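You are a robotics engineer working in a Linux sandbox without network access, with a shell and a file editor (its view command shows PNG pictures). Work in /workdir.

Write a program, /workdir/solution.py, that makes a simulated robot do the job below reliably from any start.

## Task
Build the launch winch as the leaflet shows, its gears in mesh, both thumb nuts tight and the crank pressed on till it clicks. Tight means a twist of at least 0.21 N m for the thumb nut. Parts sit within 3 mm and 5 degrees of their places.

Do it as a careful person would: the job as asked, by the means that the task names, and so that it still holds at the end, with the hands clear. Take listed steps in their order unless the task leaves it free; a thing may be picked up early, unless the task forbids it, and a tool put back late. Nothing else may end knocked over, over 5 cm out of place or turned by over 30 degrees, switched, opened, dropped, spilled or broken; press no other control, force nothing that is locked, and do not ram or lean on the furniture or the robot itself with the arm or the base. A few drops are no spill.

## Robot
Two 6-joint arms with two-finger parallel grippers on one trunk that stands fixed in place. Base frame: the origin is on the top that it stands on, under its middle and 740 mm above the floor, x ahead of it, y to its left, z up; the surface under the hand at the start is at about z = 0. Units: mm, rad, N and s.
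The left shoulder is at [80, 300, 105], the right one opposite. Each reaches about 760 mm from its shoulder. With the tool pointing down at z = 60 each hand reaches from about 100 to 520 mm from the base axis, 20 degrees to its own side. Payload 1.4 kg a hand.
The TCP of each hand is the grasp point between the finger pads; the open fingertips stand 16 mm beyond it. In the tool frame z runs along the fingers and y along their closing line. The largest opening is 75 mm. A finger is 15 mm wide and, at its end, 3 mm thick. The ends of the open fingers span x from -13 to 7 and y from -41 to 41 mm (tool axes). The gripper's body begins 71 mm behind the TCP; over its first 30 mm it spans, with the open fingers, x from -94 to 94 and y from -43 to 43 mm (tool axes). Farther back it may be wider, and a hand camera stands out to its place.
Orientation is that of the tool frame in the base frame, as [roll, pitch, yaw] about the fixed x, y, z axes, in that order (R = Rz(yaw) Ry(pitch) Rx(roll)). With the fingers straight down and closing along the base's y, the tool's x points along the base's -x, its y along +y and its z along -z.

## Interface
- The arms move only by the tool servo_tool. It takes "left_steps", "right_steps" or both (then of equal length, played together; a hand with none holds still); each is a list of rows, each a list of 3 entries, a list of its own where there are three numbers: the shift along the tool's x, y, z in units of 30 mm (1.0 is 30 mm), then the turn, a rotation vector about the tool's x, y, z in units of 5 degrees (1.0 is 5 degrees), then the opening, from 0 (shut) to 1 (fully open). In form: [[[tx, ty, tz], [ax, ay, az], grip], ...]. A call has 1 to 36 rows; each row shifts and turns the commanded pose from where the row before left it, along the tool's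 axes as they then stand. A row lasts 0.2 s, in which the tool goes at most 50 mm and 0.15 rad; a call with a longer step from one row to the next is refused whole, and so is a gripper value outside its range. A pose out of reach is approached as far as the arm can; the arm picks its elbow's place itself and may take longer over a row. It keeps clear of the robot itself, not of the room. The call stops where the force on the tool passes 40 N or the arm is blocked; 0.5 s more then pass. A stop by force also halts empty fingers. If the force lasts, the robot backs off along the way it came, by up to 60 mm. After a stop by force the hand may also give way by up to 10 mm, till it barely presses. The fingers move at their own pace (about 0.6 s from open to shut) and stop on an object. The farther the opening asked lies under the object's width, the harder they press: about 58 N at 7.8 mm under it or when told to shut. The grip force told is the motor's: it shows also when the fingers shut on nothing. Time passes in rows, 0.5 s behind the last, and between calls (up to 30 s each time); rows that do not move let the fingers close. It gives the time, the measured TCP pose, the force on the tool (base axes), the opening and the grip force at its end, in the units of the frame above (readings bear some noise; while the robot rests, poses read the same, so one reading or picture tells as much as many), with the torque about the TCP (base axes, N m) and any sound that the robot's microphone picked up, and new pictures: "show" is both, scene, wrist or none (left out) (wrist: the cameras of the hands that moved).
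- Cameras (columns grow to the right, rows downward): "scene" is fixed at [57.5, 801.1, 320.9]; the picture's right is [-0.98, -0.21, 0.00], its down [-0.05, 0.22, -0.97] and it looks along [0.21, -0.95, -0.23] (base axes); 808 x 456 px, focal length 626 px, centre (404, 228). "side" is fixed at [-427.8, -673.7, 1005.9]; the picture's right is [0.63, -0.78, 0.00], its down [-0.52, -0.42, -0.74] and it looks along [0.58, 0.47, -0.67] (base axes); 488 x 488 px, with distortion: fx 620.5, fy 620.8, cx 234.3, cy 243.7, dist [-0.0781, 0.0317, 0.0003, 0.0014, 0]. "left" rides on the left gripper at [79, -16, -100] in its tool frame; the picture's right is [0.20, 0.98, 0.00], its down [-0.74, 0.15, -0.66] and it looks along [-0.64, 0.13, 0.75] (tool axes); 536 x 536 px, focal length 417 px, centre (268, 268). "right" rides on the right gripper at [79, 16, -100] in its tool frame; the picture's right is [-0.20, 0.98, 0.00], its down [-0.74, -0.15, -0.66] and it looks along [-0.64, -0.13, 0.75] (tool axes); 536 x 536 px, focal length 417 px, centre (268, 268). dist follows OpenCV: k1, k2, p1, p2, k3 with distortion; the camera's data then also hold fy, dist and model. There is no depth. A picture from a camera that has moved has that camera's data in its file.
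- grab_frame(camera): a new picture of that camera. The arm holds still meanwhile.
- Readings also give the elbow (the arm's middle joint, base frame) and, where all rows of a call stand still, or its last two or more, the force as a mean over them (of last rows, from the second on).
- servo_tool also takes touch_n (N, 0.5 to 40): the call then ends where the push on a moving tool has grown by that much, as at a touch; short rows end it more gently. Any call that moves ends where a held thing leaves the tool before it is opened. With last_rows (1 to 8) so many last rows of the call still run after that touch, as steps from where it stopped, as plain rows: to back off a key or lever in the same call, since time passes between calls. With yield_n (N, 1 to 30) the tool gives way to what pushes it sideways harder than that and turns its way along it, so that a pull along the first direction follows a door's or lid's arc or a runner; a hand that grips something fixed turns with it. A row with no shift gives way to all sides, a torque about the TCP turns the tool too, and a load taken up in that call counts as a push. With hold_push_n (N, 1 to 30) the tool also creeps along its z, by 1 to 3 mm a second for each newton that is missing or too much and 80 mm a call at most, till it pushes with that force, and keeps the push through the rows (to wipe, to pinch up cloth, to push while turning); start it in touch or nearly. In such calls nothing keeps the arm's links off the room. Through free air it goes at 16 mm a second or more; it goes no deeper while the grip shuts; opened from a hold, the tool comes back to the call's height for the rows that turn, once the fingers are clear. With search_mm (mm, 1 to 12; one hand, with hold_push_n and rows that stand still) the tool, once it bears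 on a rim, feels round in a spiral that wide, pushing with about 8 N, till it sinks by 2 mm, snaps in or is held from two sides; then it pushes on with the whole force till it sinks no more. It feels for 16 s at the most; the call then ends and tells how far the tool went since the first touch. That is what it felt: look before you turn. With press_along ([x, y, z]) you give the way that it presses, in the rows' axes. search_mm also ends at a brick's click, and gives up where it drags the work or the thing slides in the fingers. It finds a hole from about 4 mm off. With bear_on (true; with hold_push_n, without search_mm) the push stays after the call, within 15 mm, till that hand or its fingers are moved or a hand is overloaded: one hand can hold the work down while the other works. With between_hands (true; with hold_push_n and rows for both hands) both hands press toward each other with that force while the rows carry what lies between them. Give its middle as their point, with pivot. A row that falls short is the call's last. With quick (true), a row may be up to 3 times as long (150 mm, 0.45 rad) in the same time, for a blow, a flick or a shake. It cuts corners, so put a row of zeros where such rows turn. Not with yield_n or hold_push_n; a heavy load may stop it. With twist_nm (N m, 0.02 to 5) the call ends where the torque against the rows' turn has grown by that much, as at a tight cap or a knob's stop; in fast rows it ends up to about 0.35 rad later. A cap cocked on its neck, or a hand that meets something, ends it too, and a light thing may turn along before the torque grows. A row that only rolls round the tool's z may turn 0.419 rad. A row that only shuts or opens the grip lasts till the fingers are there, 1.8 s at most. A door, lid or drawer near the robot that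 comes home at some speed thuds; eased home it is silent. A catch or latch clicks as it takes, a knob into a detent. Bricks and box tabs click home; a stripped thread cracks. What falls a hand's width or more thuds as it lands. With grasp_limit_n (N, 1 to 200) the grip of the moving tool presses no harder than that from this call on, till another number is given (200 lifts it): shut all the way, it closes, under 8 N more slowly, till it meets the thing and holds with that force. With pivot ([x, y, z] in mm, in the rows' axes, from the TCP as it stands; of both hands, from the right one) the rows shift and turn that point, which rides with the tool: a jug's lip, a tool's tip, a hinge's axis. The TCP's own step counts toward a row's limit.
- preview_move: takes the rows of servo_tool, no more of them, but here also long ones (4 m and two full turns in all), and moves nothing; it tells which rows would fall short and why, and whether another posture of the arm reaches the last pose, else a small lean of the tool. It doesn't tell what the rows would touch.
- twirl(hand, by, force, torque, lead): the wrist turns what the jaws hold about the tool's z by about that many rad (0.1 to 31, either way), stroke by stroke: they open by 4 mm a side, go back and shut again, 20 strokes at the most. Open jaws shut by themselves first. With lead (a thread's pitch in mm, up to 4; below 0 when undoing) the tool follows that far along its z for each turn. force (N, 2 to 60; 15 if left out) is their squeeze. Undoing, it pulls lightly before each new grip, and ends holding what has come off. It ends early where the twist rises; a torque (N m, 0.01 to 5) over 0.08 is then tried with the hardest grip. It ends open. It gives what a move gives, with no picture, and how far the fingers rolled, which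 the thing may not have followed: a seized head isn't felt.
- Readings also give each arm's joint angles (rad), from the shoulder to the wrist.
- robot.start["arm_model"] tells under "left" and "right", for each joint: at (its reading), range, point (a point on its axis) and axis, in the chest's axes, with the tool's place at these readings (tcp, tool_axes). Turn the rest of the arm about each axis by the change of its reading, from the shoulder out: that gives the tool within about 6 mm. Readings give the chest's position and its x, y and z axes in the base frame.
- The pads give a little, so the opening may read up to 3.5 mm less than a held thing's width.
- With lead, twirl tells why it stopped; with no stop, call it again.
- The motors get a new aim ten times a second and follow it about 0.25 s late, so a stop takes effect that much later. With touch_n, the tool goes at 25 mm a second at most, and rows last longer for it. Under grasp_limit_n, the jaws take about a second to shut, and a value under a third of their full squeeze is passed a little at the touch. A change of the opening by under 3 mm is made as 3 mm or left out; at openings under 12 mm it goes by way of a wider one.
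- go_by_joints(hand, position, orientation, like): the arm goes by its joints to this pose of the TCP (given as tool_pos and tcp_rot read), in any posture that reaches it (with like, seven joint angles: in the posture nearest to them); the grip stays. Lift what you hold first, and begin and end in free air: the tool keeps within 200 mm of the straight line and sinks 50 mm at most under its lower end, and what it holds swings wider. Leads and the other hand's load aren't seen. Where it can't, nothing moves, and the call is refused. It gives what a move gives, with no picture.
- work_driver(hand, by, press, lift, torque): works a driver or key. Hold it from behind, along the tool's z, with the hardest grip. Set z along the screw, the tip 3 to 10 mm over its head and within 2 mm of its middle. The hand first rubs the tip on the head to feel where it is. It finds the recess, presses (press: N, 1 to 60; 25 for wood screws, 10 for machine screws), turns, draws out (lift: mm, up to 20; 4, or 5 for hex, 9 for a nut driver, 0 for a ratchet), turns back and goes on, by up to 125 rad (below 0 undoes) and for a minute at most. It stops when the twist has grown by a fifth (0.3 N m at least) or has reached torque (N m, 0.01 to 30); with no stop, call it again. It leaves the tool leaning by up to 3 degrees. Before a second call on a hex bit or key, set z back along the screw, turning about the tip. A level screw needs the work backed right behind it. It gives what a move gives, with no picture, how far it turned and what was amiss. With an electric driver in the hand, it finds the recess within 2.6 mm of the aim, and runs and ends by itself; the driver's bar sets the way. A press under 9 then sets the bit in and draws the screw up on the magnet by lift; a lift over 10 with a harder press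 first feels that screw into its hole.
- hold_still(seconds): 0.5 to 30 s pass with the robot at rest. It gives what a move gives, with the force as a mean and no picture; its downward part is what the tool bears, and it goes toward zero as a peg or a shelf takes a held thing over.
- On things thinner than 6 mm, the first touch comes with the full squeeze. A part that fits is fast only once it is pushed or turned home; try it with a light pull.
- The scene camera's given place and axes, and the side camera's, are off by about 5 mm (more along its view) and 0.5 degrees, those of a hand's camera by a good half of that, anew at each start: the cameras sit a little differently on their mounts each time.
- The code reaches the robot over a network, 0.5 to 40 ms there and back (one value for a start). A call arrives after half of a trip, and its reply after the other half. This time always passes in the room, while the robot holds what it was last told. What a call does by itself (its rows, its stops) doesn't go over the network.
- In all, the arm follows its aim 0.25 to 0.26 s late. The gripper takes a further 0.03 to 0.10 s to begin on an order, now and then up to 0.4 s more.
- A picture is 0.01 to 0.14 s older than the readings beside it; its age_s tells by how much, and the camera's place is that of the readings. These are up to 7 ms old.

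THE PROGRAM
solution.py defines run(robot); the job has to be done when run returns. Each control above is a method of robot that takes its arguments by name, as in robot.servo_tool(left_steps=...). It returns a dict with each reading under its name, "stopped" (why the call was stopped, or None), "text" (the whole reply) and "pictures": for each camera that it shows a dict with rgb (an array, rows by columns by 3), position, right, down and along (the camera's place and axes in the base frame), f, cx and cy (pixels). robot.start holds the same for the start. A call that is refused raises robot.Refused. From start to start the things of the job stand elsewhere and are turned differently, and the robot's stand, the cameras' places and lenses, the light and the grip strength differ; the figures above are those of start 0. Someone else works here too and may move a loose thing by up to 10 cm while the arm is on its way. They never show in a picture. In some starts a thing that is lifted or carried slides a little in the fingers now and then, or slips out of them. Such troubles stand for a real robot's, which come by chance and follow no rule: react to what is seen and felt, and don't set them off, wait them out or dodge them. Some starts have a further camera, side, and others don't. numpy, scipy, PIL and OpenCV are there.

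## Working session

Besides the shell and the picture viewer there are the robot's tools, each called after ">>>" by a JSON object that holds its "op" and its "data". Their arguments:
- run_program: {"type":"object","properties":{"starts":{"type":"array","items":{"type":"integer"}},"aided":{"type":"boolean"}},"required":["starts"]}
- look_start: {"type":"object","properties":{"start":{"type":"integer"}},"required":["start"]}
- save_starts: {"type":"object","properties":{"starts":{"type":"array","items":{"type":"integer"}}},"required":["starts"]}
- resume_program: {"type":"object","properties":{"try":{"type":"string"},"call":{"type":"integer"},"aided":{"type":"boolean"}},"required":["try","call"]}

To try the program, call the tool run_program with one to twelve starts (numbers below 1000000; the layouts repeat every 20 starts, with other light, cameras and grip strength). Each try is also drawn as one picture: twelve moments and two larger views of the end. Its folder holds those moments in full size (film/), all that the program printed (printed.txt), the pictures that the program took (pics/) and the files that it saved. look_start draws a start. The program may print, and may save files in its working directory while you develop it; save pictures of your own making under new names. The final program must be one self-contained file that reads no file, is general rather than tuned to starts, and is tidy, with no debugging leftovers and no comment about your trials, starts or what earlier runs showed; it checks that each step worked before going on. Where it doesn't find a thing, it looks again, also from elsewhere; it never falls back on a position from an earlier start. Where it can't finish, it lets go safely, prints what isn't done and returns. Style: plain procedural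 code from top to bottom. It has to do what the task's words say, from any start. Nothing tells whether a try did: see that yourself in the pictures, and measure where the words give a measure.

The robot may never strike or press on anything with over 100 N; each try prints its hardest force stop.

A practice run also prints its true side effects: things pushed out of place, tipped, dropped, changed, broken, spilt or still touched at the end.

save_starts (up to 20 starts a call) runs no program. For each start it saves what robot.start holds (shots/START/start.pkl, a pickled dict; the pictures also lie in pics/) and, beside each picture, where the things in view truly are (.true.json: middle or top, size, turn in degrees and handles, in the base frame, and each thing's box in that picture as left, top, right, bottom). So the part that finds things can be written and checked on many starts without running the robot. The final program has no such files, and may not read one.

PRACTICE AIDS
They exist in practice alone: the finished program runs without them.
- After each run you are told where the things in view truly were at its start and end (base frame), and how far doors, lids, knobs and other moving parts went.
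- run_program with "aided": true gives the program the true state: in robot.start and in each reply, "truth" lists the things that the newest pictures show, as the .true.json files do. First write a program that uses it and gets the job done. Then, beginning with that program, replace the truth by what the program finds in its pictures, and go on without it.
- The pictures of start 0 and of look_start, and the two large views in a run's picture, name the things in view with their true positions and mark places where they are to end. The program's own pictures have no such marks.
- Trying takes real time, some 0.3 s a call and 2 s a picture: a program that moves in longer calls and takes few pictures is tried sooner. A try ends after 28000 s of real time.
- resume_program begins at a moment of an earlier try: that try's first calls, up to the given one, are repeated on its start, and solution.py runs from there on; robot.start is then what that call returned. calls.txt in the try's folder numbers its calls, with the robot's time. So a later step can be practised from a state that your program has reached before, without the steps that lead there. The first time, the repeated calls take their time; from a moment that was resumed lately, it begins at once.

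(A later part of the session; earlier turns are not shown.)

View /workdir/v/a.jpg

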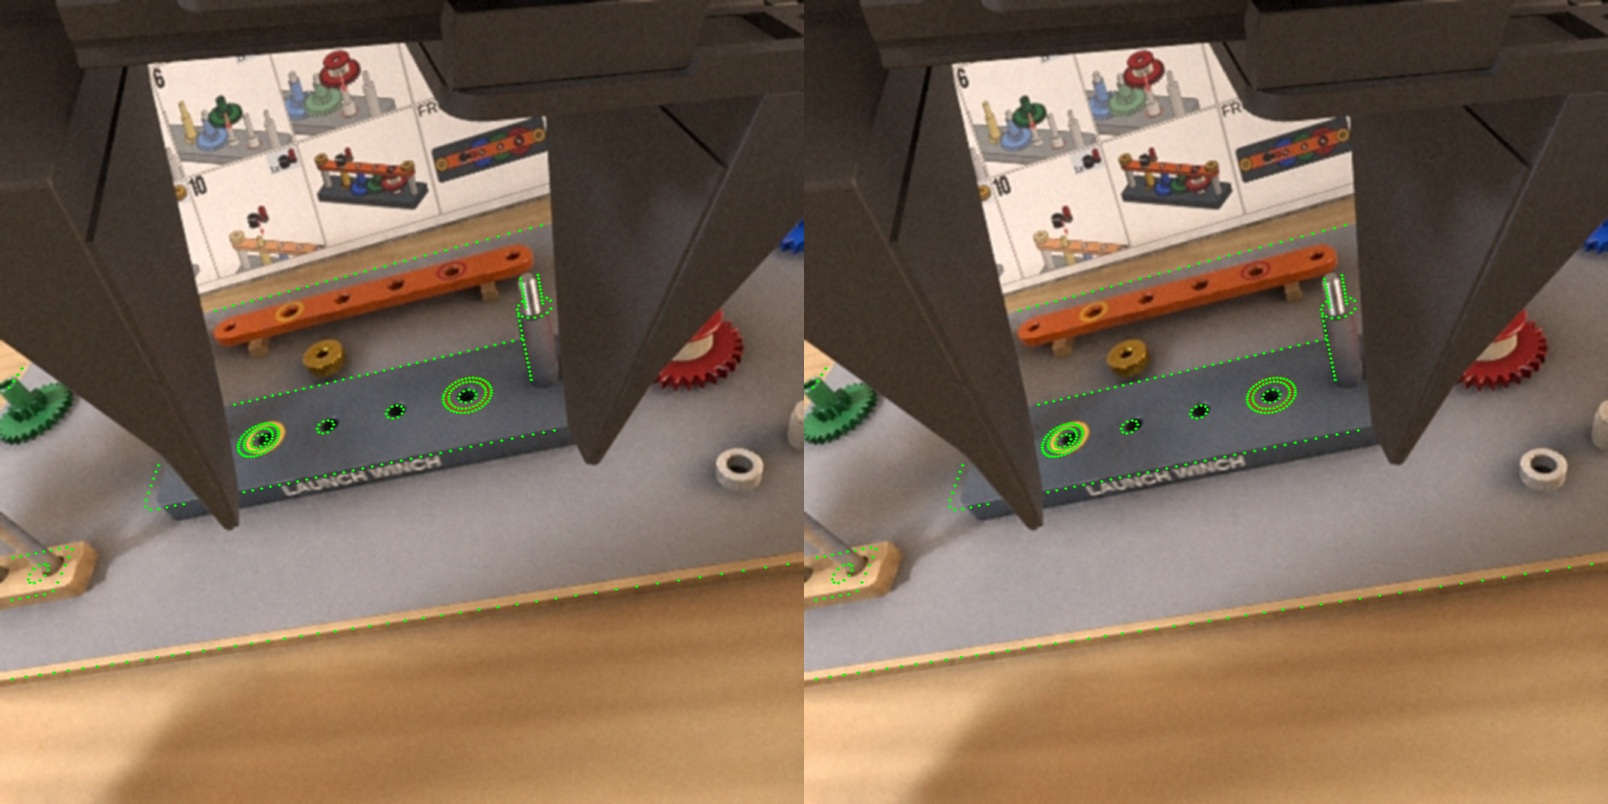

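```bash
cd /workdir && ls && wc -l src/*.py && cat src/a_base.py src/b_shapes.py src/c_arm.py
```

```text
__pycache__
build.sh
cal.py
cal2.py
cal3.py
cal4.py
cal5.py
cal6.py
dbg.py
dev.py
exp1.py
exp2.py
kin.py
mock.py
mont.py
pics
runs
shots
solution.py
src
start0
t1.py
t2.py
t3.py
t4.py
t5.py
t6.py
t7.py
t8.py
t9.py
v
x1.py
   99 src/a_base.py
  166 src/b_shapes.py
  117 src/c_arm.py
  240 src/d_vision.py
  229 src/e_room.py
   35 src/f_find.py
   33 src/g_search.py
  919 total
"""Builds the launch winch with two soft arms, guided by the hand cameras.

The arms' readings are some degrees off, so every picture of the board also
corrects a model of the arm. Parts are found by colour and outline, measured
again in the fingers, and fitted with a light push. Units: mm, rad, N.
"""
from types import SimpleNamespace

import cv2
import numpy as np
from scipy.spatial.transform import Rotation

HANDS = ('right', 'left')
SIDE = {'right': -1.0, 'left': 1.0}
X, Y, Z = np.eye(3)
DOWN = np.diag([-1.0, 1.0, -1.0, 1.0])
DEG = np.pi / 180

world = SimpleNamespace()


class Trouble(Exception):
    """A step did not work."""


# ---------------------------------------------------------------- poses

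def pose(position=(0, 0, 0), turn=(0, 0, 0)):
    """A 4 x 4 pose from a position and a rotation vector."""
    T = np.eye(4)
    T[:3, :3] = cv2.Rodrigues(np.array(turn, float))[0]
    T[:3, 3] = position
    return T


def spin(axis, angle):
    return pose(turn=np.asarray(axis) * angle)


def inverse(T):
    return np.linalg.inv(T)


def carry(T, points):
    return np.asarray(points, float) @ T[:3, :3].T + T[:3, 3]


def turn_of(T):
    return Rotation.from_matrix(T[:3, :3]).as_rotvec()


def offset(A, B):
    """The shift and turn that lead from pose A to pose B, in A's axes."""
    D = inverse(A) @ B
    return np.r_[D[:3, 3], turn_of(D)]


def nudged(T, step):
    return T @ pose(step[:3], step[3:])


def shifted(T, shift):
    return pose(shift) @ T


def turned_about(T, point, turn):
    return pose(point, turn) @ pose(-np.asarray(point)) @ T


def between(A, B, share):
    return nudged(A, offset(A, B) * share)


def unit(v):
    return v / (np.linalg.norm(v, axis=-1, keepdims=True) + 1e-12)


def angle_between(a, b):
    return np.arccos(np.clip(unit(a) @ unit(b), -1, 1))


def aligned(T, axis):
    """T turned about its origin, the shortest way, till its z is that axis."""
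    return turned_about(T, T[:3, 3], unit(np.cross(T[:3, 2], axis)) * angle_between(T[:3, 2], axis))


def wrapped(angle, period=2 * np.pi):
    return (angle + period / 2) % period - period / 2


def heading(v):
    return np.arctan2(v[1], v[0])


def tool_turn(yaw, lean):
    """Fingers down, the camera looking toward yaw, the tips leaning ahead."""
    return spin(Z, yaw) @ spin(Y, -lean) @ DOWN


# ---------------------------------------------------------------- the kit

def prism(radius, low, high, at=(0, 0), half=(0, 0), teeth=0, rims='tb', step=2.0):
    """An upright cylinder, gear or rounded slab; rims tells which of its edges show."""
    return SimpleNamespace(radius=radius, low=low, high=high, at=np.array(at, float),
                           half=np.array(half, float), teeth=teeth, rims=rims, step=step)


def ring(radius, height, at=(0, 0), half=(0, 0), step=2.0):
    """A line on a surface, such as a hole's rim."""
    return prism(radius, height, height, at, half, rims='t', step=step)


BOARD_TOP, PLATE_TOP, POST_TOP, STUD_TOP = 8.6, 26.6, 72.6, 92.6
BOARD_MIDDLE, BOARD_HALF = np.array([35.0, 0.0]), np.array([150.0, 320.0])
HOLES, HOLE_DEPTH = (57.0, 17.0, -23.0, -63.0), 15.0
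POSTS = (105.0, -105.0)
RACK, RACK_TOP = [(-60.0, y) for y in (178.0, 214.0, 250.0, 286.0)], 21.5
BRIDGE_REST = (123.0, 0.0, 18.6)
PEG = (130.0, 200.0)
KNOB = 23.5
TOOTH_DEPTH, TOOTH_TIP, TOOTH_ROOT = 4.05, 0.093, 0.334
FIRST_TOOTH = {12: 0.0, 28: np.pi / 28}
WHEEL, SMALL_WHEEL = prism(30, 0.8, 7.6, teeth=28), prism(14.1, 7.6, 17.2, teeth=12, rims='t')

SHAPES = {
    'mat': [prism(1, 0, BOARD_TOP - 0.3, BOARD_MIDDLE, BOARD_HALF - 1, rims=''),
            ring(0.1, BOARD_TOP, BOARD_MIDDLE, BOARD_HALF - 4.1, step=8)],
    'frame': [prism(8.3, BOARD_TOP, PLATE_TOP - 0.3, half=(27.7, 111.7), rims='t', step=5),
              *[ring(radius, PLATE_TOP + 0.3, (0, HOLES[0])) for radius in (8.7, 12.2)],
              *[ring(radius, PLATE_TOP + 0.3, (0, HOLES[3])) for radius in (10.0, 12.9)],
              *[ring(4.8, PLATE_TOP - 0.7, (0, y), step=3) for y in HOLES],
              *[prism(8, PLATE_TOP, POST_TOP, (0, y), rims='t', step=3) for y in POSTS],
              *[prism(3.9, POST_TOP, STUD_TOP - 1, (0, y), rims='') for y in POSTS],
              prism(3, BOARD_TOP, RACK_TOP - 0.2, (-60, 232), (11, 67), rims='t', step=5),
              *[ring(5.7, RACK_TOP - 0.3, at, step=3) for at in RACK],
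              *[prism(0.5, BOARD_TOP, BRIDGE_REST[2], (123, y), (19.5, 4.5), rims='') for y in (85, -85)],
              prism(4.4, BOARD_TOP, 17, PEG, rims='t')],
    'axle': [prism(5, 1.7, 68.3), ring(3.5, 70), ring(3.5, 0)],
    'pinion': [prism(5, 1.7, 15, rims='b'), ring(3.5, 0), prism(14.1, 15.2, 22.6, teeth=12),
               prism(7.9, 22.6, 59.2, rims='t'), prism(5, 59.2, 82.5, rims='t'), ring(3.5, 84)],
    'short spacer': [prism(9, 0.4, 8.6), ring(5.4, 8.8), ring(5.4, 0.2)],
    'tall spacer': [prism(9, 0.4, 17.6), ring(5.4, 17.8), ring(5.4, 0.2)],
    'blue gear': [WHEEL, SMALL_WHEEL, prism(8, 17.2, 44.5, rims='t'), ring(5.05, 44.6)],
    'green gear': [WHEEL, SMALL_WHEEL, prism(8, 17.2, 35.5, rims='t'), ring(5.05, 35.6)],
    'drum': [WHEEL, prism(15.1, 7.6, 24.7, rims='b'), prism(19.1, 24.7, 26.5), ring(5.05, 26.7)],
    'bridge': [prism(13, 0.5, 7.5, half=(0, 105), step=4),
               *[ring(5.0, 7.6, (0, y)) for y in HOLES], *[ring(4.0, 7.6, (0, y)) for y in POSTS],
               ring(9.6, 8, (0, HOLES[0])), ring(9.6, 8, (0, HOLES[3]))],
    'nut': [prism(7.6, 0.3, 5.2, rims='b'), prism(13.5, 5.2, 13.6), ring(4, 13.7)],
    'crank': [prism(10.5, 0.3, 17.7), ring(5.3, 0.1), prism(0.5, 12.4, 17.6, (19.2, 0), (9.8, 5.1)),
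              prism(6.4, 21.5, 35.5, (KNOB, 0), rims=''), prism(4.4, 17.6, 39, (KNOB, 0), rims='t', step=2.5)],
}


def tooth_radius(p, angle):
    """A gear's radius at this angle."""
    from_tooth = np.abs(wrapped((angle - FIRST_TOOTH[p.teeth]) * p.teeth)) / (2 * np.pi)
    return p.radius - TOOTH_DEPTH * np.clip((from_tooth - TOOTH_TIP) / (TOOTH_ROOT - TOOTH_TIP), 0, 1)


def side_distance(p, xy, toothed=False):
    """How far these points lie outside a prism's outline."""
    x, y = xy[..., 0] - p.at[0], xy[..., 1] - p.at[1]
    radius = tooth_radius(p, np.arctan2(y, x)) if toothed and p.teeth else p.radius
    dx, dy = np.abs(x) - p.half[0], np.abs(y) - p.half[1]
    return np.hypot(np.maximum(dx, 0), np.maximum(dy, 0)) + np.minimum(np.maximum(dx, dy), 0) - radius


def solids(kind):
    return [p for p in SHAPES[kind] if p.high > p.low]


def distance_to(kind, T, points):
    """How far these points lie outside a thing."""
    local = carry(inverse(T), points)
    nearest = np.full(local.shape[:-1], np.inf)
    for p in solids(kind):
        side = side_distance(p, local)
        end = np.maximum(p.low - local[..., 2], local[..., 2] - p.high)
        outside = np.hypot(np.maximum(side, 0), np.maximum(end, 0))
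        nearest = np.minimum(nearest, outside + np.minimum(np.maximum(side, end), 0))
    return nearest


def outline(p):
    """A prism's outline as a closed polygon, counter-clockwise."""
    if p.teeth:
        corners = np.arange(p.teeth)[:, None] + np.array([-TOOTH_ROOT, -TOOTH_TIP, TOOTH_TIP, TOOTH_ROOT])
        angle = FIRST_TOOTH[p.teeth] + corners.ravel() * 2 * np.pi / p.teeth
        return p.at + tooth_radius(p, angle)[:, None] * np.c_[np.cos(angle), np.sin(angle)]
    angle = (np.arange(64) + 0.5) * np.pi / 32
    way = np.c_[np.cos(angle), np.sin(angle)]
    return p.at + p.radius * way + np.sign(way) * p.half


def rim_samples(p):
    """Points along a prism's outline and the outline's direction there."""
    corners = outline(p)
    sides = np.roll(corners, -1, 0) - corners
    if p.teeth:
        flank = np.tile([0, 0, 2, 2], p.teeth) + 4 * np.repeat(np.arange(p.teeth), 4)
        share = np.tile([0.3, 0.75, 0.25, 0.7], p.teeth)
        return corners[flank] + share[:, None] * sides[flank], unit(sides[flank])
    ends = np.cumsum(np.linalg.norm(sides, axis=1))
    count = max(10, int(ends[-1] / p.step))
    way = (np.arange(count) + 0.5) * ends[-1] / count
    index = np.searchsorted(ends, way)
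    along = unit(sides[index])
    return corners[index] + sides[index] - along * (ends[index] - way)[:, None], along


def at_height(xy, height):
    return np.c_[xy, np.full(len(xy), float(height))]


def edges_of(kind, T, eye):
    """Points on a thing's rims and flanks as seen from the eye, with their directions, in its own axes."""
    eye = carry(inverse(T), eye)
    points, ways = [], []
    for p in SHAPES[kind]:
        xy, along = rim_samples(p)
        for rim, height in (('t', p.high), ('b', p.low)):
            if rim in p.rims:
                points.append(at_height(xy, height))
                ways.append(at_height(along, 0))
        reach = np.linalg.norm(eye[:2] - p.at)
        if p.high - p.low > 3 and not p.teeth and not p.half.any() and reach > 2 * p.radius:
            heights = np.arange(p.low + 1, p.high - 0.9, p.step)
            for angle in heading(eye[:2] - p.at) + np.array([1, -1]) * np.arccos(p.radius / reach):
                spot = p.at + p.radius * np.array([np.cos(angle), np.sin(angle)])
                points.append(np.c_[np.tile(spot, (len(heights), 1)), heights])
                ways.append(np.tile(Z, (len(heights), 1)))
    return np.vstack(points), np.vstack(ways)


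def hidden_by(kind, T, eye, points, margin):
    """Which points the thing hides from the eye, were it thicker by the margin."""
    back = inverse(T)
    start = carry(back, points)
    ray = carry(back, eye) - start
    rise = np.where(np.abs(ray[:, 2]) < 1e-6, 1e-6, ray[:, 2])
    clear = (0.8 + 3 * max(margin, 0)) / np.linalg.norm(ray, axis=1)
    hidden = np.zeros(len(start), bool)
    for p in solids(kind):
        a, b = (p.low + 0.1 - start[:, 2]) / rise, (p.high - 0.1 - start[:, 2]) / rise
        first, last = np.maximum(np.minimum(a, b), clear), np.minimum(np.maximum(a, b), 1)
        closest = ((p.at - start[:, :2]) * ray[:, :2]).sum(1) / ((ray[:, :2] ** 2).sum(1) + 1e-9)
        shares = np.c_[np.linspace(first, last, 5).T, np.clip(closest, first, last)]
        depth = side_distance(p, start[:, None, :2] + shares[..., None] * ray[:, None, :2], True).min(1)
        hidden |= (first < last) & (depth < margin)
    return hidden


# A finger's corners in tool axes, y counted from its gripping face.
FINGER = {name: np.array(corner) for name, corner in dict(
    tip_near=(6.4, 0, 14.7), tip_far=(-5.0, 0.1, 15.0), tip_back=(6.0, 2.8, 14.8), knuckle=(5.9, 7.5, -12.0),
    back=(6.2, 22.3, -48.0), pad_far=(-17.6, 0.1, 1.1), flank_far=(-52.6, 2.5, -37.5), root_near=(7.0, 3.3, -66.0),
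    root_back=(6.5, 26.0, -66.0), root_far=(-78.0, 4.0, -66.0), root_far_back=(-78.0, 22.0, -66.0)).items()}
RAIL, SLIDER = np.array([4.8, 0, -72.9]), np.array([11.2, 0, -66.7])


def finger_corners(names, side, opening):
    return (np.array([FINGER[name] for name in names]) + [0, opening / 2, 0]) * [1, side, 1]


# ---------------------------------------------------------------- the arms

JOINTS = [0, 1, 3, 4, 5, 6]
SAG = np.array([0, -0.5, 0.2, -1.5, -3.0, 0]) * DEG
ARM_DOUBT = np.r_[np.array([0.7, 1.0, 1.0, 2.0, 2.0, 2.5]) * DEG, np.array([0.01, 0.8, 0.8, 1.2, 1.5, 0.3]) * DEG,
                  [0.3, 0.3, 0.8], np.full(3, 0.2 * DEG), [1.5, 1.0, 1.0]]
JOINT_NOISE = np.array([0.06, 0.05, 0.05, 0.07, 0.1, 0.12]) * DEG
ARM_STATES = len(ARM_DOUBT)


def read_tool(hand, reply=None):
    reply = reply or world.reply
    return pose(reply[hand + '_tool_pos'], Rotation.from_euler('xyz', reply[hand + '_tcp_rot']).as_rotvec())


def axes_pose(axes, position):
    return pose(position, Rotation.from_matrix(np.array(axes).T).as_rotvec())


def make_arm(start, hand):
    """The arm's chain, from the model that the robot gives."""
    model = start['arm_model'][hand]
    chest = axes_pose(start['chest axes'], start['chest position'])
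    arm = SimpleNamespace(hand=hand, at=np.array(model['at'])[JOINTS], limits=np.array(model['range'])[JOINTS],
                          points=carry(chest, np.array(model['point'])[JOINTS]),
                          axes=unit(np.array(model['axis'])[JOINTS] @ chest[:3, :3].T),
                          tool=chest @ axes_pose(model['tool_axes'], model['tcp']), held=None, grip=1.0,
                          parked=False)
    arm.screws = [np.vstack([np.c_[np.cross(np.eye(3), axis), np.cross(point, axis)], np.zeros(4)])
                  for point, axis in zip(arm.points, arm.axes)]
    base, shoulder, elbow, wrist, cross, roll = arm.points
    centre = cross + arm.axes[4] * ((roll - cross) @ arm.axes[4])
    arm.centre = carry(inverse(arm.tool), centre)
    arm.shoulder = np.array([np.linalg.norm((shoulder - base)[:2]), shoulder[2]])
    arm.lengths = np.linalg.norm([elbow - shoulder, wrist - elbow, centre - wrist], axis=1)
    arm.signs = np.sign(np.sum(arm.axes * [Z, Y, Y, Y, X, Z], axis=1))
    arm.zero = arm.at - arm.signs * link_angles(arm, arm.tool[None])[0]
    picture = start['pictures'][hand]
    camera = axes_pose([picture['right'], picture['down'], picture['along']], picture['position'])
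    arm.mount = inverse(read_tool(hand, start)) @ camera
    arm.states = slice(HANDS.index(hand) * ARM_STATES, (HANDS.index(hand) + 1) * ARM_STATES)
    return arm


def link_angles(arm, tools):
    """The angles between the links for these tool poses; nan where they are out of reach."""
    centre = tools[:, :3, :3] @ arm.centre + tools[:, :3, 3] - arm.points[0] * [1, 1, 0]
    swing = np.arctan2(centre[:, 1], centre[:, 0])
    R = Rotation.from_rotvec(-swing[:, None] * Z).as_matrix() @ tools[:, :3, :3] @ DOWN[:3, :3]
    pitch, tip = np.arctan2(R[:, 0, 2], R[:, 2, 2]), -np.arcsin(np.clip(R[:, 1, 2], -1, 1))
    roll = np.arctan2(R[:, 1, 0], R[:, 1, 1])
    upper, fore, hand = arm.lengths
    out = np.hypot(centre[:, 0], centre[:, 1]) + hand * np.sin(pitch) - arm.shoulder[0]
    up = centre[:, 2] + hand * np.cos(pitch) - arm.shoulder[1]
    cosine = (out ** 2 + up ** 2 - upper ** 2 - fore ** 2) / (2 * upper * fore)
    bend = np.arccos(np.where(np.abs(cosine) < 1, cosine, np.nan))
    lift = np.arctan2(out, up) - np.arctan2(fore * np.sin(bend), upper + fore * np.cos(bend))
    return np.c_[swing, lift, bend, pitch - lift - bend, tip, roll]


def joints_for(arm, tools):
    return arm.zero + arm.signs * link_angles(arm, np.reshape(tools, (-1, 4, 4)))


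def chain(arm, joints):
    """The tool's pose, and each joint's point and axis, for one or many sets of joint angles."""
    T, points, axes = np.eye(4), [], []
    for i, (point, axis) in enumerate(zip(arm.points, arm.axes)):
        angle = (joints[..., i] - arm.at[i])[..., None, None]
        T = T @ (np.eye(4) + np.sin(angle) * arm.screws[i] + (1 - np.cos(angle)) * arm.screws[i] @ arm.screws[i])
        points.append(T[..., :3, :3] @ point + T[..., :3, 3])
        axes.append(T[..., :3, :3] @ axis)
    return T @ arm.tool, np.stack(points, -2), np.stack(axes, -2)


def joint_errors(arm, joints, state):
    """By how much the joints truly differ from their readings: offsets, and sag under the hand's weight."""
    T, points, axes = chain(arm, joints)
    levers = np.cross(axes, (T @ [-30, 0, -130, 1])[..., None, :3] - points)[..., 2] / 300
    return state[:6] + (SAG + state[6:12]) * levers


def true_tool(arm, joints, state=None):
    state = world.state[arm.states] if state is None else state
    return shifted(chain(arm, joints + joint_errors(arm, joints, state))[0], state[18:21])


def readings_for(arm, tools):
    """What the joints read when the tool truly has these poses; nan where they are out of reach."""
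    state = world.state[arm.states]
    joints = joints_for(arm, shifted(tools, -state[18:21]))
    return joints - joint_errors(arm, joints - state[:6], state)


def leeway(arm, joints):
    """How far the nearest joint is from the end of its range."""
    return np.nan_to_num(np.minimum(joints - arm.limits[:, 0], arm.limits[:, 1] - joints), nan=-1).min(-1)


def joints_now(arm):
    return joints_for(arm, read_tool(arm.hand))[0]


def tool_now(arm):
    return true_tool(arm, joints_now(arm))


def camera_mount(arm, state=None):
    state = world.state[arm.states] if state is None else state
    return nudged(arm.mount, state[12:18])


def board_pose(state=None):
    x, y, z, yaw = (world.state if state is None else state)[-4:]
    return pose((x, y, z), Z * yaw)
```

```bash
cd /workdir && cat src/d_vision.py
```

```text
# ---------------------------------------------------------------- pictures

def project(view, camera, points):
    local = carry(inverse(camera), points)
    return local[..., :2] / np.maximum(local[..., 2:], 1.0) * view.focal + view.centre


def ray_through(view, pixel):
    return view.camera[:3, :3] @ np.r_[(np.asarray(pixel) - view.centre) / view.focal, 1.0]


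def on_level(view, pixel, height):
    """Where a pixel's ray meets a level plane."""
    ray, eye = ray_through(view, pixel), view.camera[:3, 3]
    return eye + ray * (height - eye[2]) / min(ray[2], -1e-3)


def fill(mask, pixels, value=1):
    cv2.fillPoly(mask, [np.round(np.clip(pixels, -4000, 4000) * 8).astype(np.int32)], value, shift=3)


def hull(pixels):
    return cv2.convexHull(np.float32(pixels))[:, 0]


def hand_mask(view, arm, opening):
    """Where the hand itself is in its camera's picture."""
    mask = np.zeros(view.size, np.uint8)
    mount = camera_mount(arm)
    tip = ('tip_near', 'tip_far', 'tip_back', 'knuckle', 'pad_far', 'flank_far', 'root_near')
    root = ('knuckle', 'back', 'flank_far', 'root_near', 'root_back', 'root_far', 'root_far_back')
    for side in (1, -1):
        for names in (tip, root):
            fill(mask, hull(project(view, mount, finger_corners(names, side, opening))))
    body = [SLIDER + (x, y, z) for x in (0, 15) for y in (-60, 60) for z in (0, -28)]
    fill(mask, hull(project(view, mount, body)))
    return cv2.dilate(mask, np.ones((7, 7), np.uint8)) > 0


def make_view(arm, picture):
    """A picture, readied for measuring, with the camera's pose as the arm's model has it."""
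    rgb = np.float32(picture['rgb'])
    view = SimpleNamespace(arm=arm, size=rgb.shape[:2], focal=picture['f'], joints=joints_now(arm),
                           centre=np.array([picture['cx'], picture['cy']]) - 0.5,
                           opening=world.reply[arm.hand + '_grip_width'], rgb=cv2.GaussianBlur(rgb, (0, 0), 0.8),
                           tones=cv2.GaussianBlur(np.sqrt(rgb + 4), (0, 0), 0.6))
    place_view(view)
    return view


def place_view(view):
    view.camera = true_tool(view.arm, view.joints) @ camera_mount(view.arm)
    view.mask = hand_mask(view, view.arm, view.opening)


def sample(image, pixels):
    return cv2.remap(image, np.float32(pixels), None, cv2.INTER_LINEAR, borderMode=cv2.BORDER_REPLICATE)


def in_sight(view, pixels):
    spots = np.clip(np.round(pixels), 0, np.array(view.size[::-1]) - 1).astype(int)
    return (np.abs(pixels - view.centre) < view.centre - 4).all(-1) & ~view.mask[spots[..., 1], spots[..., 0]]


def pixels_and_normals(view, camera, points, ways):
    pixels = project(view, camera, points)
    along = unit(project(view, camera, points + 0.1 * ways) - pixels)
    return pixels, along[:, ::-1] * [-1, 1]


def nearest_edges(view, pixels, normals, reach):
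    """For each pixel, how far along its normal the likeliest edge lies, and how strong it is."""
    steps = np.arange(-reach - 1, reach + 1.01, 0.5)
    line = pixels[:, None] + steps[None, :, None] * normals[:, None]
    along = (normals[:, ::-1] * [1, -1])[:, None]
    profile = sum(sample(view.tones, line + k * along) for k in (-1, 0, 1)) / 3
    rise = profile[:, 2:] - profile[:, :-2]
    slope = np.linalg.norm(rise, axis=2) if rise.ndim == 3 else np.maximum(rise, 0)
    steps = steps[2:-2]
    peaks = (slope[:, 1:-1] >= slope[:, :-2]) & (slope[:, 1:-1] > slope[:, 2:])
    merit = slope[:, 1:-1] * peaks * np.exp(-0.8 * (steps / reach) ** 2)
    best, rows = merit.argmax(1), np.arange(len(pixels))
    before, top, after = (slope[rows, best + k] for k in range(3))
    fine = np.clip(0.25 * (before - after) / np.minimum(before - 2 * top + after, -1e-6), -0.3, 0.3)
    return steps[best] + fine, top * peaks.any(1)


def edge_score(view, pixels, normals, shifts):
    """How well edges show at these pixels, for each shift of them all."""
    spots = pixels[None] + shifts[:, None]
    step = np.linalg.norm(sample(view.tones, spots + normals) - sample(view.tones, spots - normals), axis=2)
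    return np.minimum(step, 1.5).mean(1)


def grid(reach, step):
    steps = np.arange(-reach, reach + 1e-6, step)
    return np.stack(np.meshgrid(steps, steps), -1).reshape(-1, 2)


def fit_edges(sights, start, doubt, reaches, centre=None):
    """Moves a pose till the edges that ride on it lie on the pictures' edges.

    sights(T) lists (view, camera, points, directions), the last two in T's axes. doubt is the
    covariance of the pose round its centre. Gives the pose, its covariance and the share of edges found.
    """
    centre = start if centre is None else centre
    T, belief, found = start, np.linalg.inv(doubt), 0.0
    information = belief
    for reach in reaches:
        seen = [sight for sight in sights(T) if len(sight[2])]
        if not seen:
            return T, doubt, 0.0
        slopes, gaps, strengths = [], [], []
        for view, camera, points, ways in seen:
            pixels, normals = pixels_and_normals(view, inverse(T) @ camera, points, ways)
            gap, strength = nearest_edges(view, pixels, normals, reach)
            moved = [project(view, inverse(nudged(T, step)) @ camera, points) for step in np.eye(6) * 1e-4]
            slopes.append((((np.array(moved) - pixels) * normals).sum(2) / 1e-4).T)
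            gaps.append(gap)
            strengths.append(strength)
        slopes, gaps, strengths = np.vstack(slopes), np.concatenate(gaps), np.concatenate(strengths)
        trust = np.clip((strengths - 0.15) / 0.7, 0, 1) / max(1.0, reach / 3) ** 2
        step, home = np.zeros(6), offset(T, centre)
        for scale in (reach, reach / 2, reach / 3, reach / 4):
            weights = trust / (1 + ((gaps - slopes @ step) / max(scale, 0.5)) ** 2) ** 2
            information = belief + slopes.T @ (slopes * weights[:, None])
            step = np.linalg.solve(information, slopes.T @ (weights * gaps) + belief @ home)
        T = nudged(T, step)
        found = np.mean((np.abs(gaps - slopes @ step) < 1.0) & (strengths > 0.25))
    return T, np.linalg.inv(information), found


def things_in(view, but=None):
    """Kind and pose of all that is known to be about."""
    things = [('frame', board_pose())] if world.board_found else []
    things += [(part.kind, part.pose) for part in world.parts if part.pose is not None and part is not but]
    held = view.arm.held
    if held and held.part is not but:
        things.append((held.part.kind, view.camera @ inverse(camera_mount(view.arm)) @ held.pose))
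    return things


def visible_edges(view, camera, kind, T, others):
    """Those edges of a thing that the camera should see, in the thing's axes."""
    eye = camera[:3, 3]
    points, ways = edges_of(kind, T, eye)
    keep = in_sight(view, project(view, camera, carry(T, points)))
    points, ways = points[keep], ways[keep]
    for other, at, margin in [(kind, T, -0.15)] + [(other, at, 0.7) for other, at in others]:
        if len(points):
            keep = ~hidden_by(other, at, eye, carry(T, points), margin)
            points, ways = points[keep], ways[keep]
    return points, ways


def calibrate_mount(arm, views):
    """Finds how the camera sits on the hand, from the outline of the open fingers."""
    def gripper_edges(view):
        inward = -SIDE[arm.hand]
        lines = [(RAIL + inward * 9 * Y, RAIL + inward * 30 * Y, 10), (SLIDER - inward * 12 * Y, SLIDER - inward * 2 * Y, 6)]
        for side in (1, -1):
            for a, b, count in (('tip_back', 'knuckle', 14), ('knuckle', 'back', 14), ('tip_near', 'tip_far', 6),
                                ('tip_far', 'pad_far', 10), ('pad_far', 'flank_far', 14), ('tip_near', 'tip_back', 2)):
                lines.append((*finger_corners((a, b), side, view.opening), count))
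        points = np.vstack([np.linspace(0.9 * a + 0.1 * b, 0.1 * a + 0.9 * b, count) for a, b, count in lines])
        ways = np.vstack([np.tile(unit(b - a), (count, 1)) for a, b, count in lines])
        keep = (np.abs(project(view, arm.mount, points) - view.centre) < view.centre - 20).all(1)
        return points[keep], ways[keep]

    def sights(T):
        return [(view, np.eye(4), *gripper_edges(view)) for view in views]

    edges = [gripper_edges(view) for view in views]
    trials = []
    for step in [(x, y, z) for x, y in grid(7, 1) for z in (-8, -4, 0, 4, 8)]:
        mount = arm.mount @ pose(step)
        trials.append((sum(edge_score(view, *pixels_and_normals(view, mount, *edge), np.zeros((1, 2)))[0]
                           for view, edge in zip(views[:2], edges)), step))
    start, centre = inverse(arm.mount @ pose(max(trials)[1])), inverse(arm.mount)
    doubt = np.diag(np.r_[np.full(3, 3.0), np.full(3, 0.25 * DEG)] ** 2)
    T, _, found = fit_edges(sights, start, doubt, (8, 6, 4, 3, 2, 2), centre)
    arm.mount = inverse(T)
    return found


def board_in_camera(view, state, joints):
    arm = view.arm
    return inverse(true_tool(arm, joints, state[arm.states]) @ camera_mount(arm, state[arm.states])) @ board_pose(state)


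def register(view, start=None):
    """Measures the camera's pose against the board and corrects the arm's model with it (a Kalman step)."""
    place_view(view)
    expected = board_in_camera(view, world.state, view.joints)
    by_state = np.zeros((6, len(world.state)))
    for i in [*range(len(world.state))[view.arm.states], -4, -3, -2, -1]:
        state = world.state.copy()
        state[i] += 1e-4
        by_state[:, i] = offset(expected, board_in_camera(view, state, view.joints)) / 1e-4
    by_joint = np.array([offset(expected, board_in_camera(view, world.state, view.joints + step))
                         for step in np.diag(JOINT_NOISE)]).T
    doubt = by_state @ world.doubt @ by_state.T + by_joint @ by_joint.T + np.diag([0.02] * 3 + [2e-7] * 3)
    board, things = board_pose(), things_in(view)[1:]
    warmth = SimpleNamespace(focal=view.focal, centre=view.centre,
                             tones=12 * np.log(view.tones[..., 0] / view.tones[..., 2]))

    def sights(T):
        camera = board @ inverse(T)
        return [(view, np.eye(4), *visible_edges(view, camera, 'frame', board, things)),
                (warmth, np.eye(4), *visible_edges(view, camera, 'mat', board, things + [('frame', board)]))]

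    start = expected if start is None else start
    (_, _, points, ways), (_, _, border, _) = sights(start)
    every = np.vstack([points, border])
    if len(every) < 12:
        return 0.0
    spread = np.array([project(view, inverse(nudged(start, step)), every) - project(view, inverse(start), every)
                       for step in np.linalg.cholesky(doubt).T])
    reach = np.clip(3 * np.median(np.sqrt((spread ** 2).sum((0, 2)))), 4, 70)
    reaches = (reach, max(3, reach / 2), 3, 2, 2)
    if reach > 7 and len(points) > 100:
        pixels, normals = pixels_and_normals(view, inverse(start), points, ways)
        shifts = grid(reach, 2)
        shift = shifts[edge_score(view, pixels, normals, shifts).argmax()]
        before, after = (np.r_[(pixels.mean(0) + s - view.centre) / view.focal, 1] for s in (0, shift))
        start = pose(turn=np.cross(unit(before), unit(after))) @ start
        reaches = (10, 8, 6, 5, 4, 3, 2, 2)
    elif reach > 20:
        return 0.0
    T, left, found = fit_edges(sights, start, doubt, reaches, expected)
    change = offset(expected, T)
    if found < 0.5 or change @ np.linalg.solve(doubt, change) > 60:
        return 0.0
    gain = world.doubt @ by_state.T @ np.linalg.inv(doubt)
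    world.state = world.state + gain @ change
    world.doubt = world.doubt - gain @ (doubt - left) @ gain.T
    view.camera = board_pose() @ inverse(T)
    return found
```

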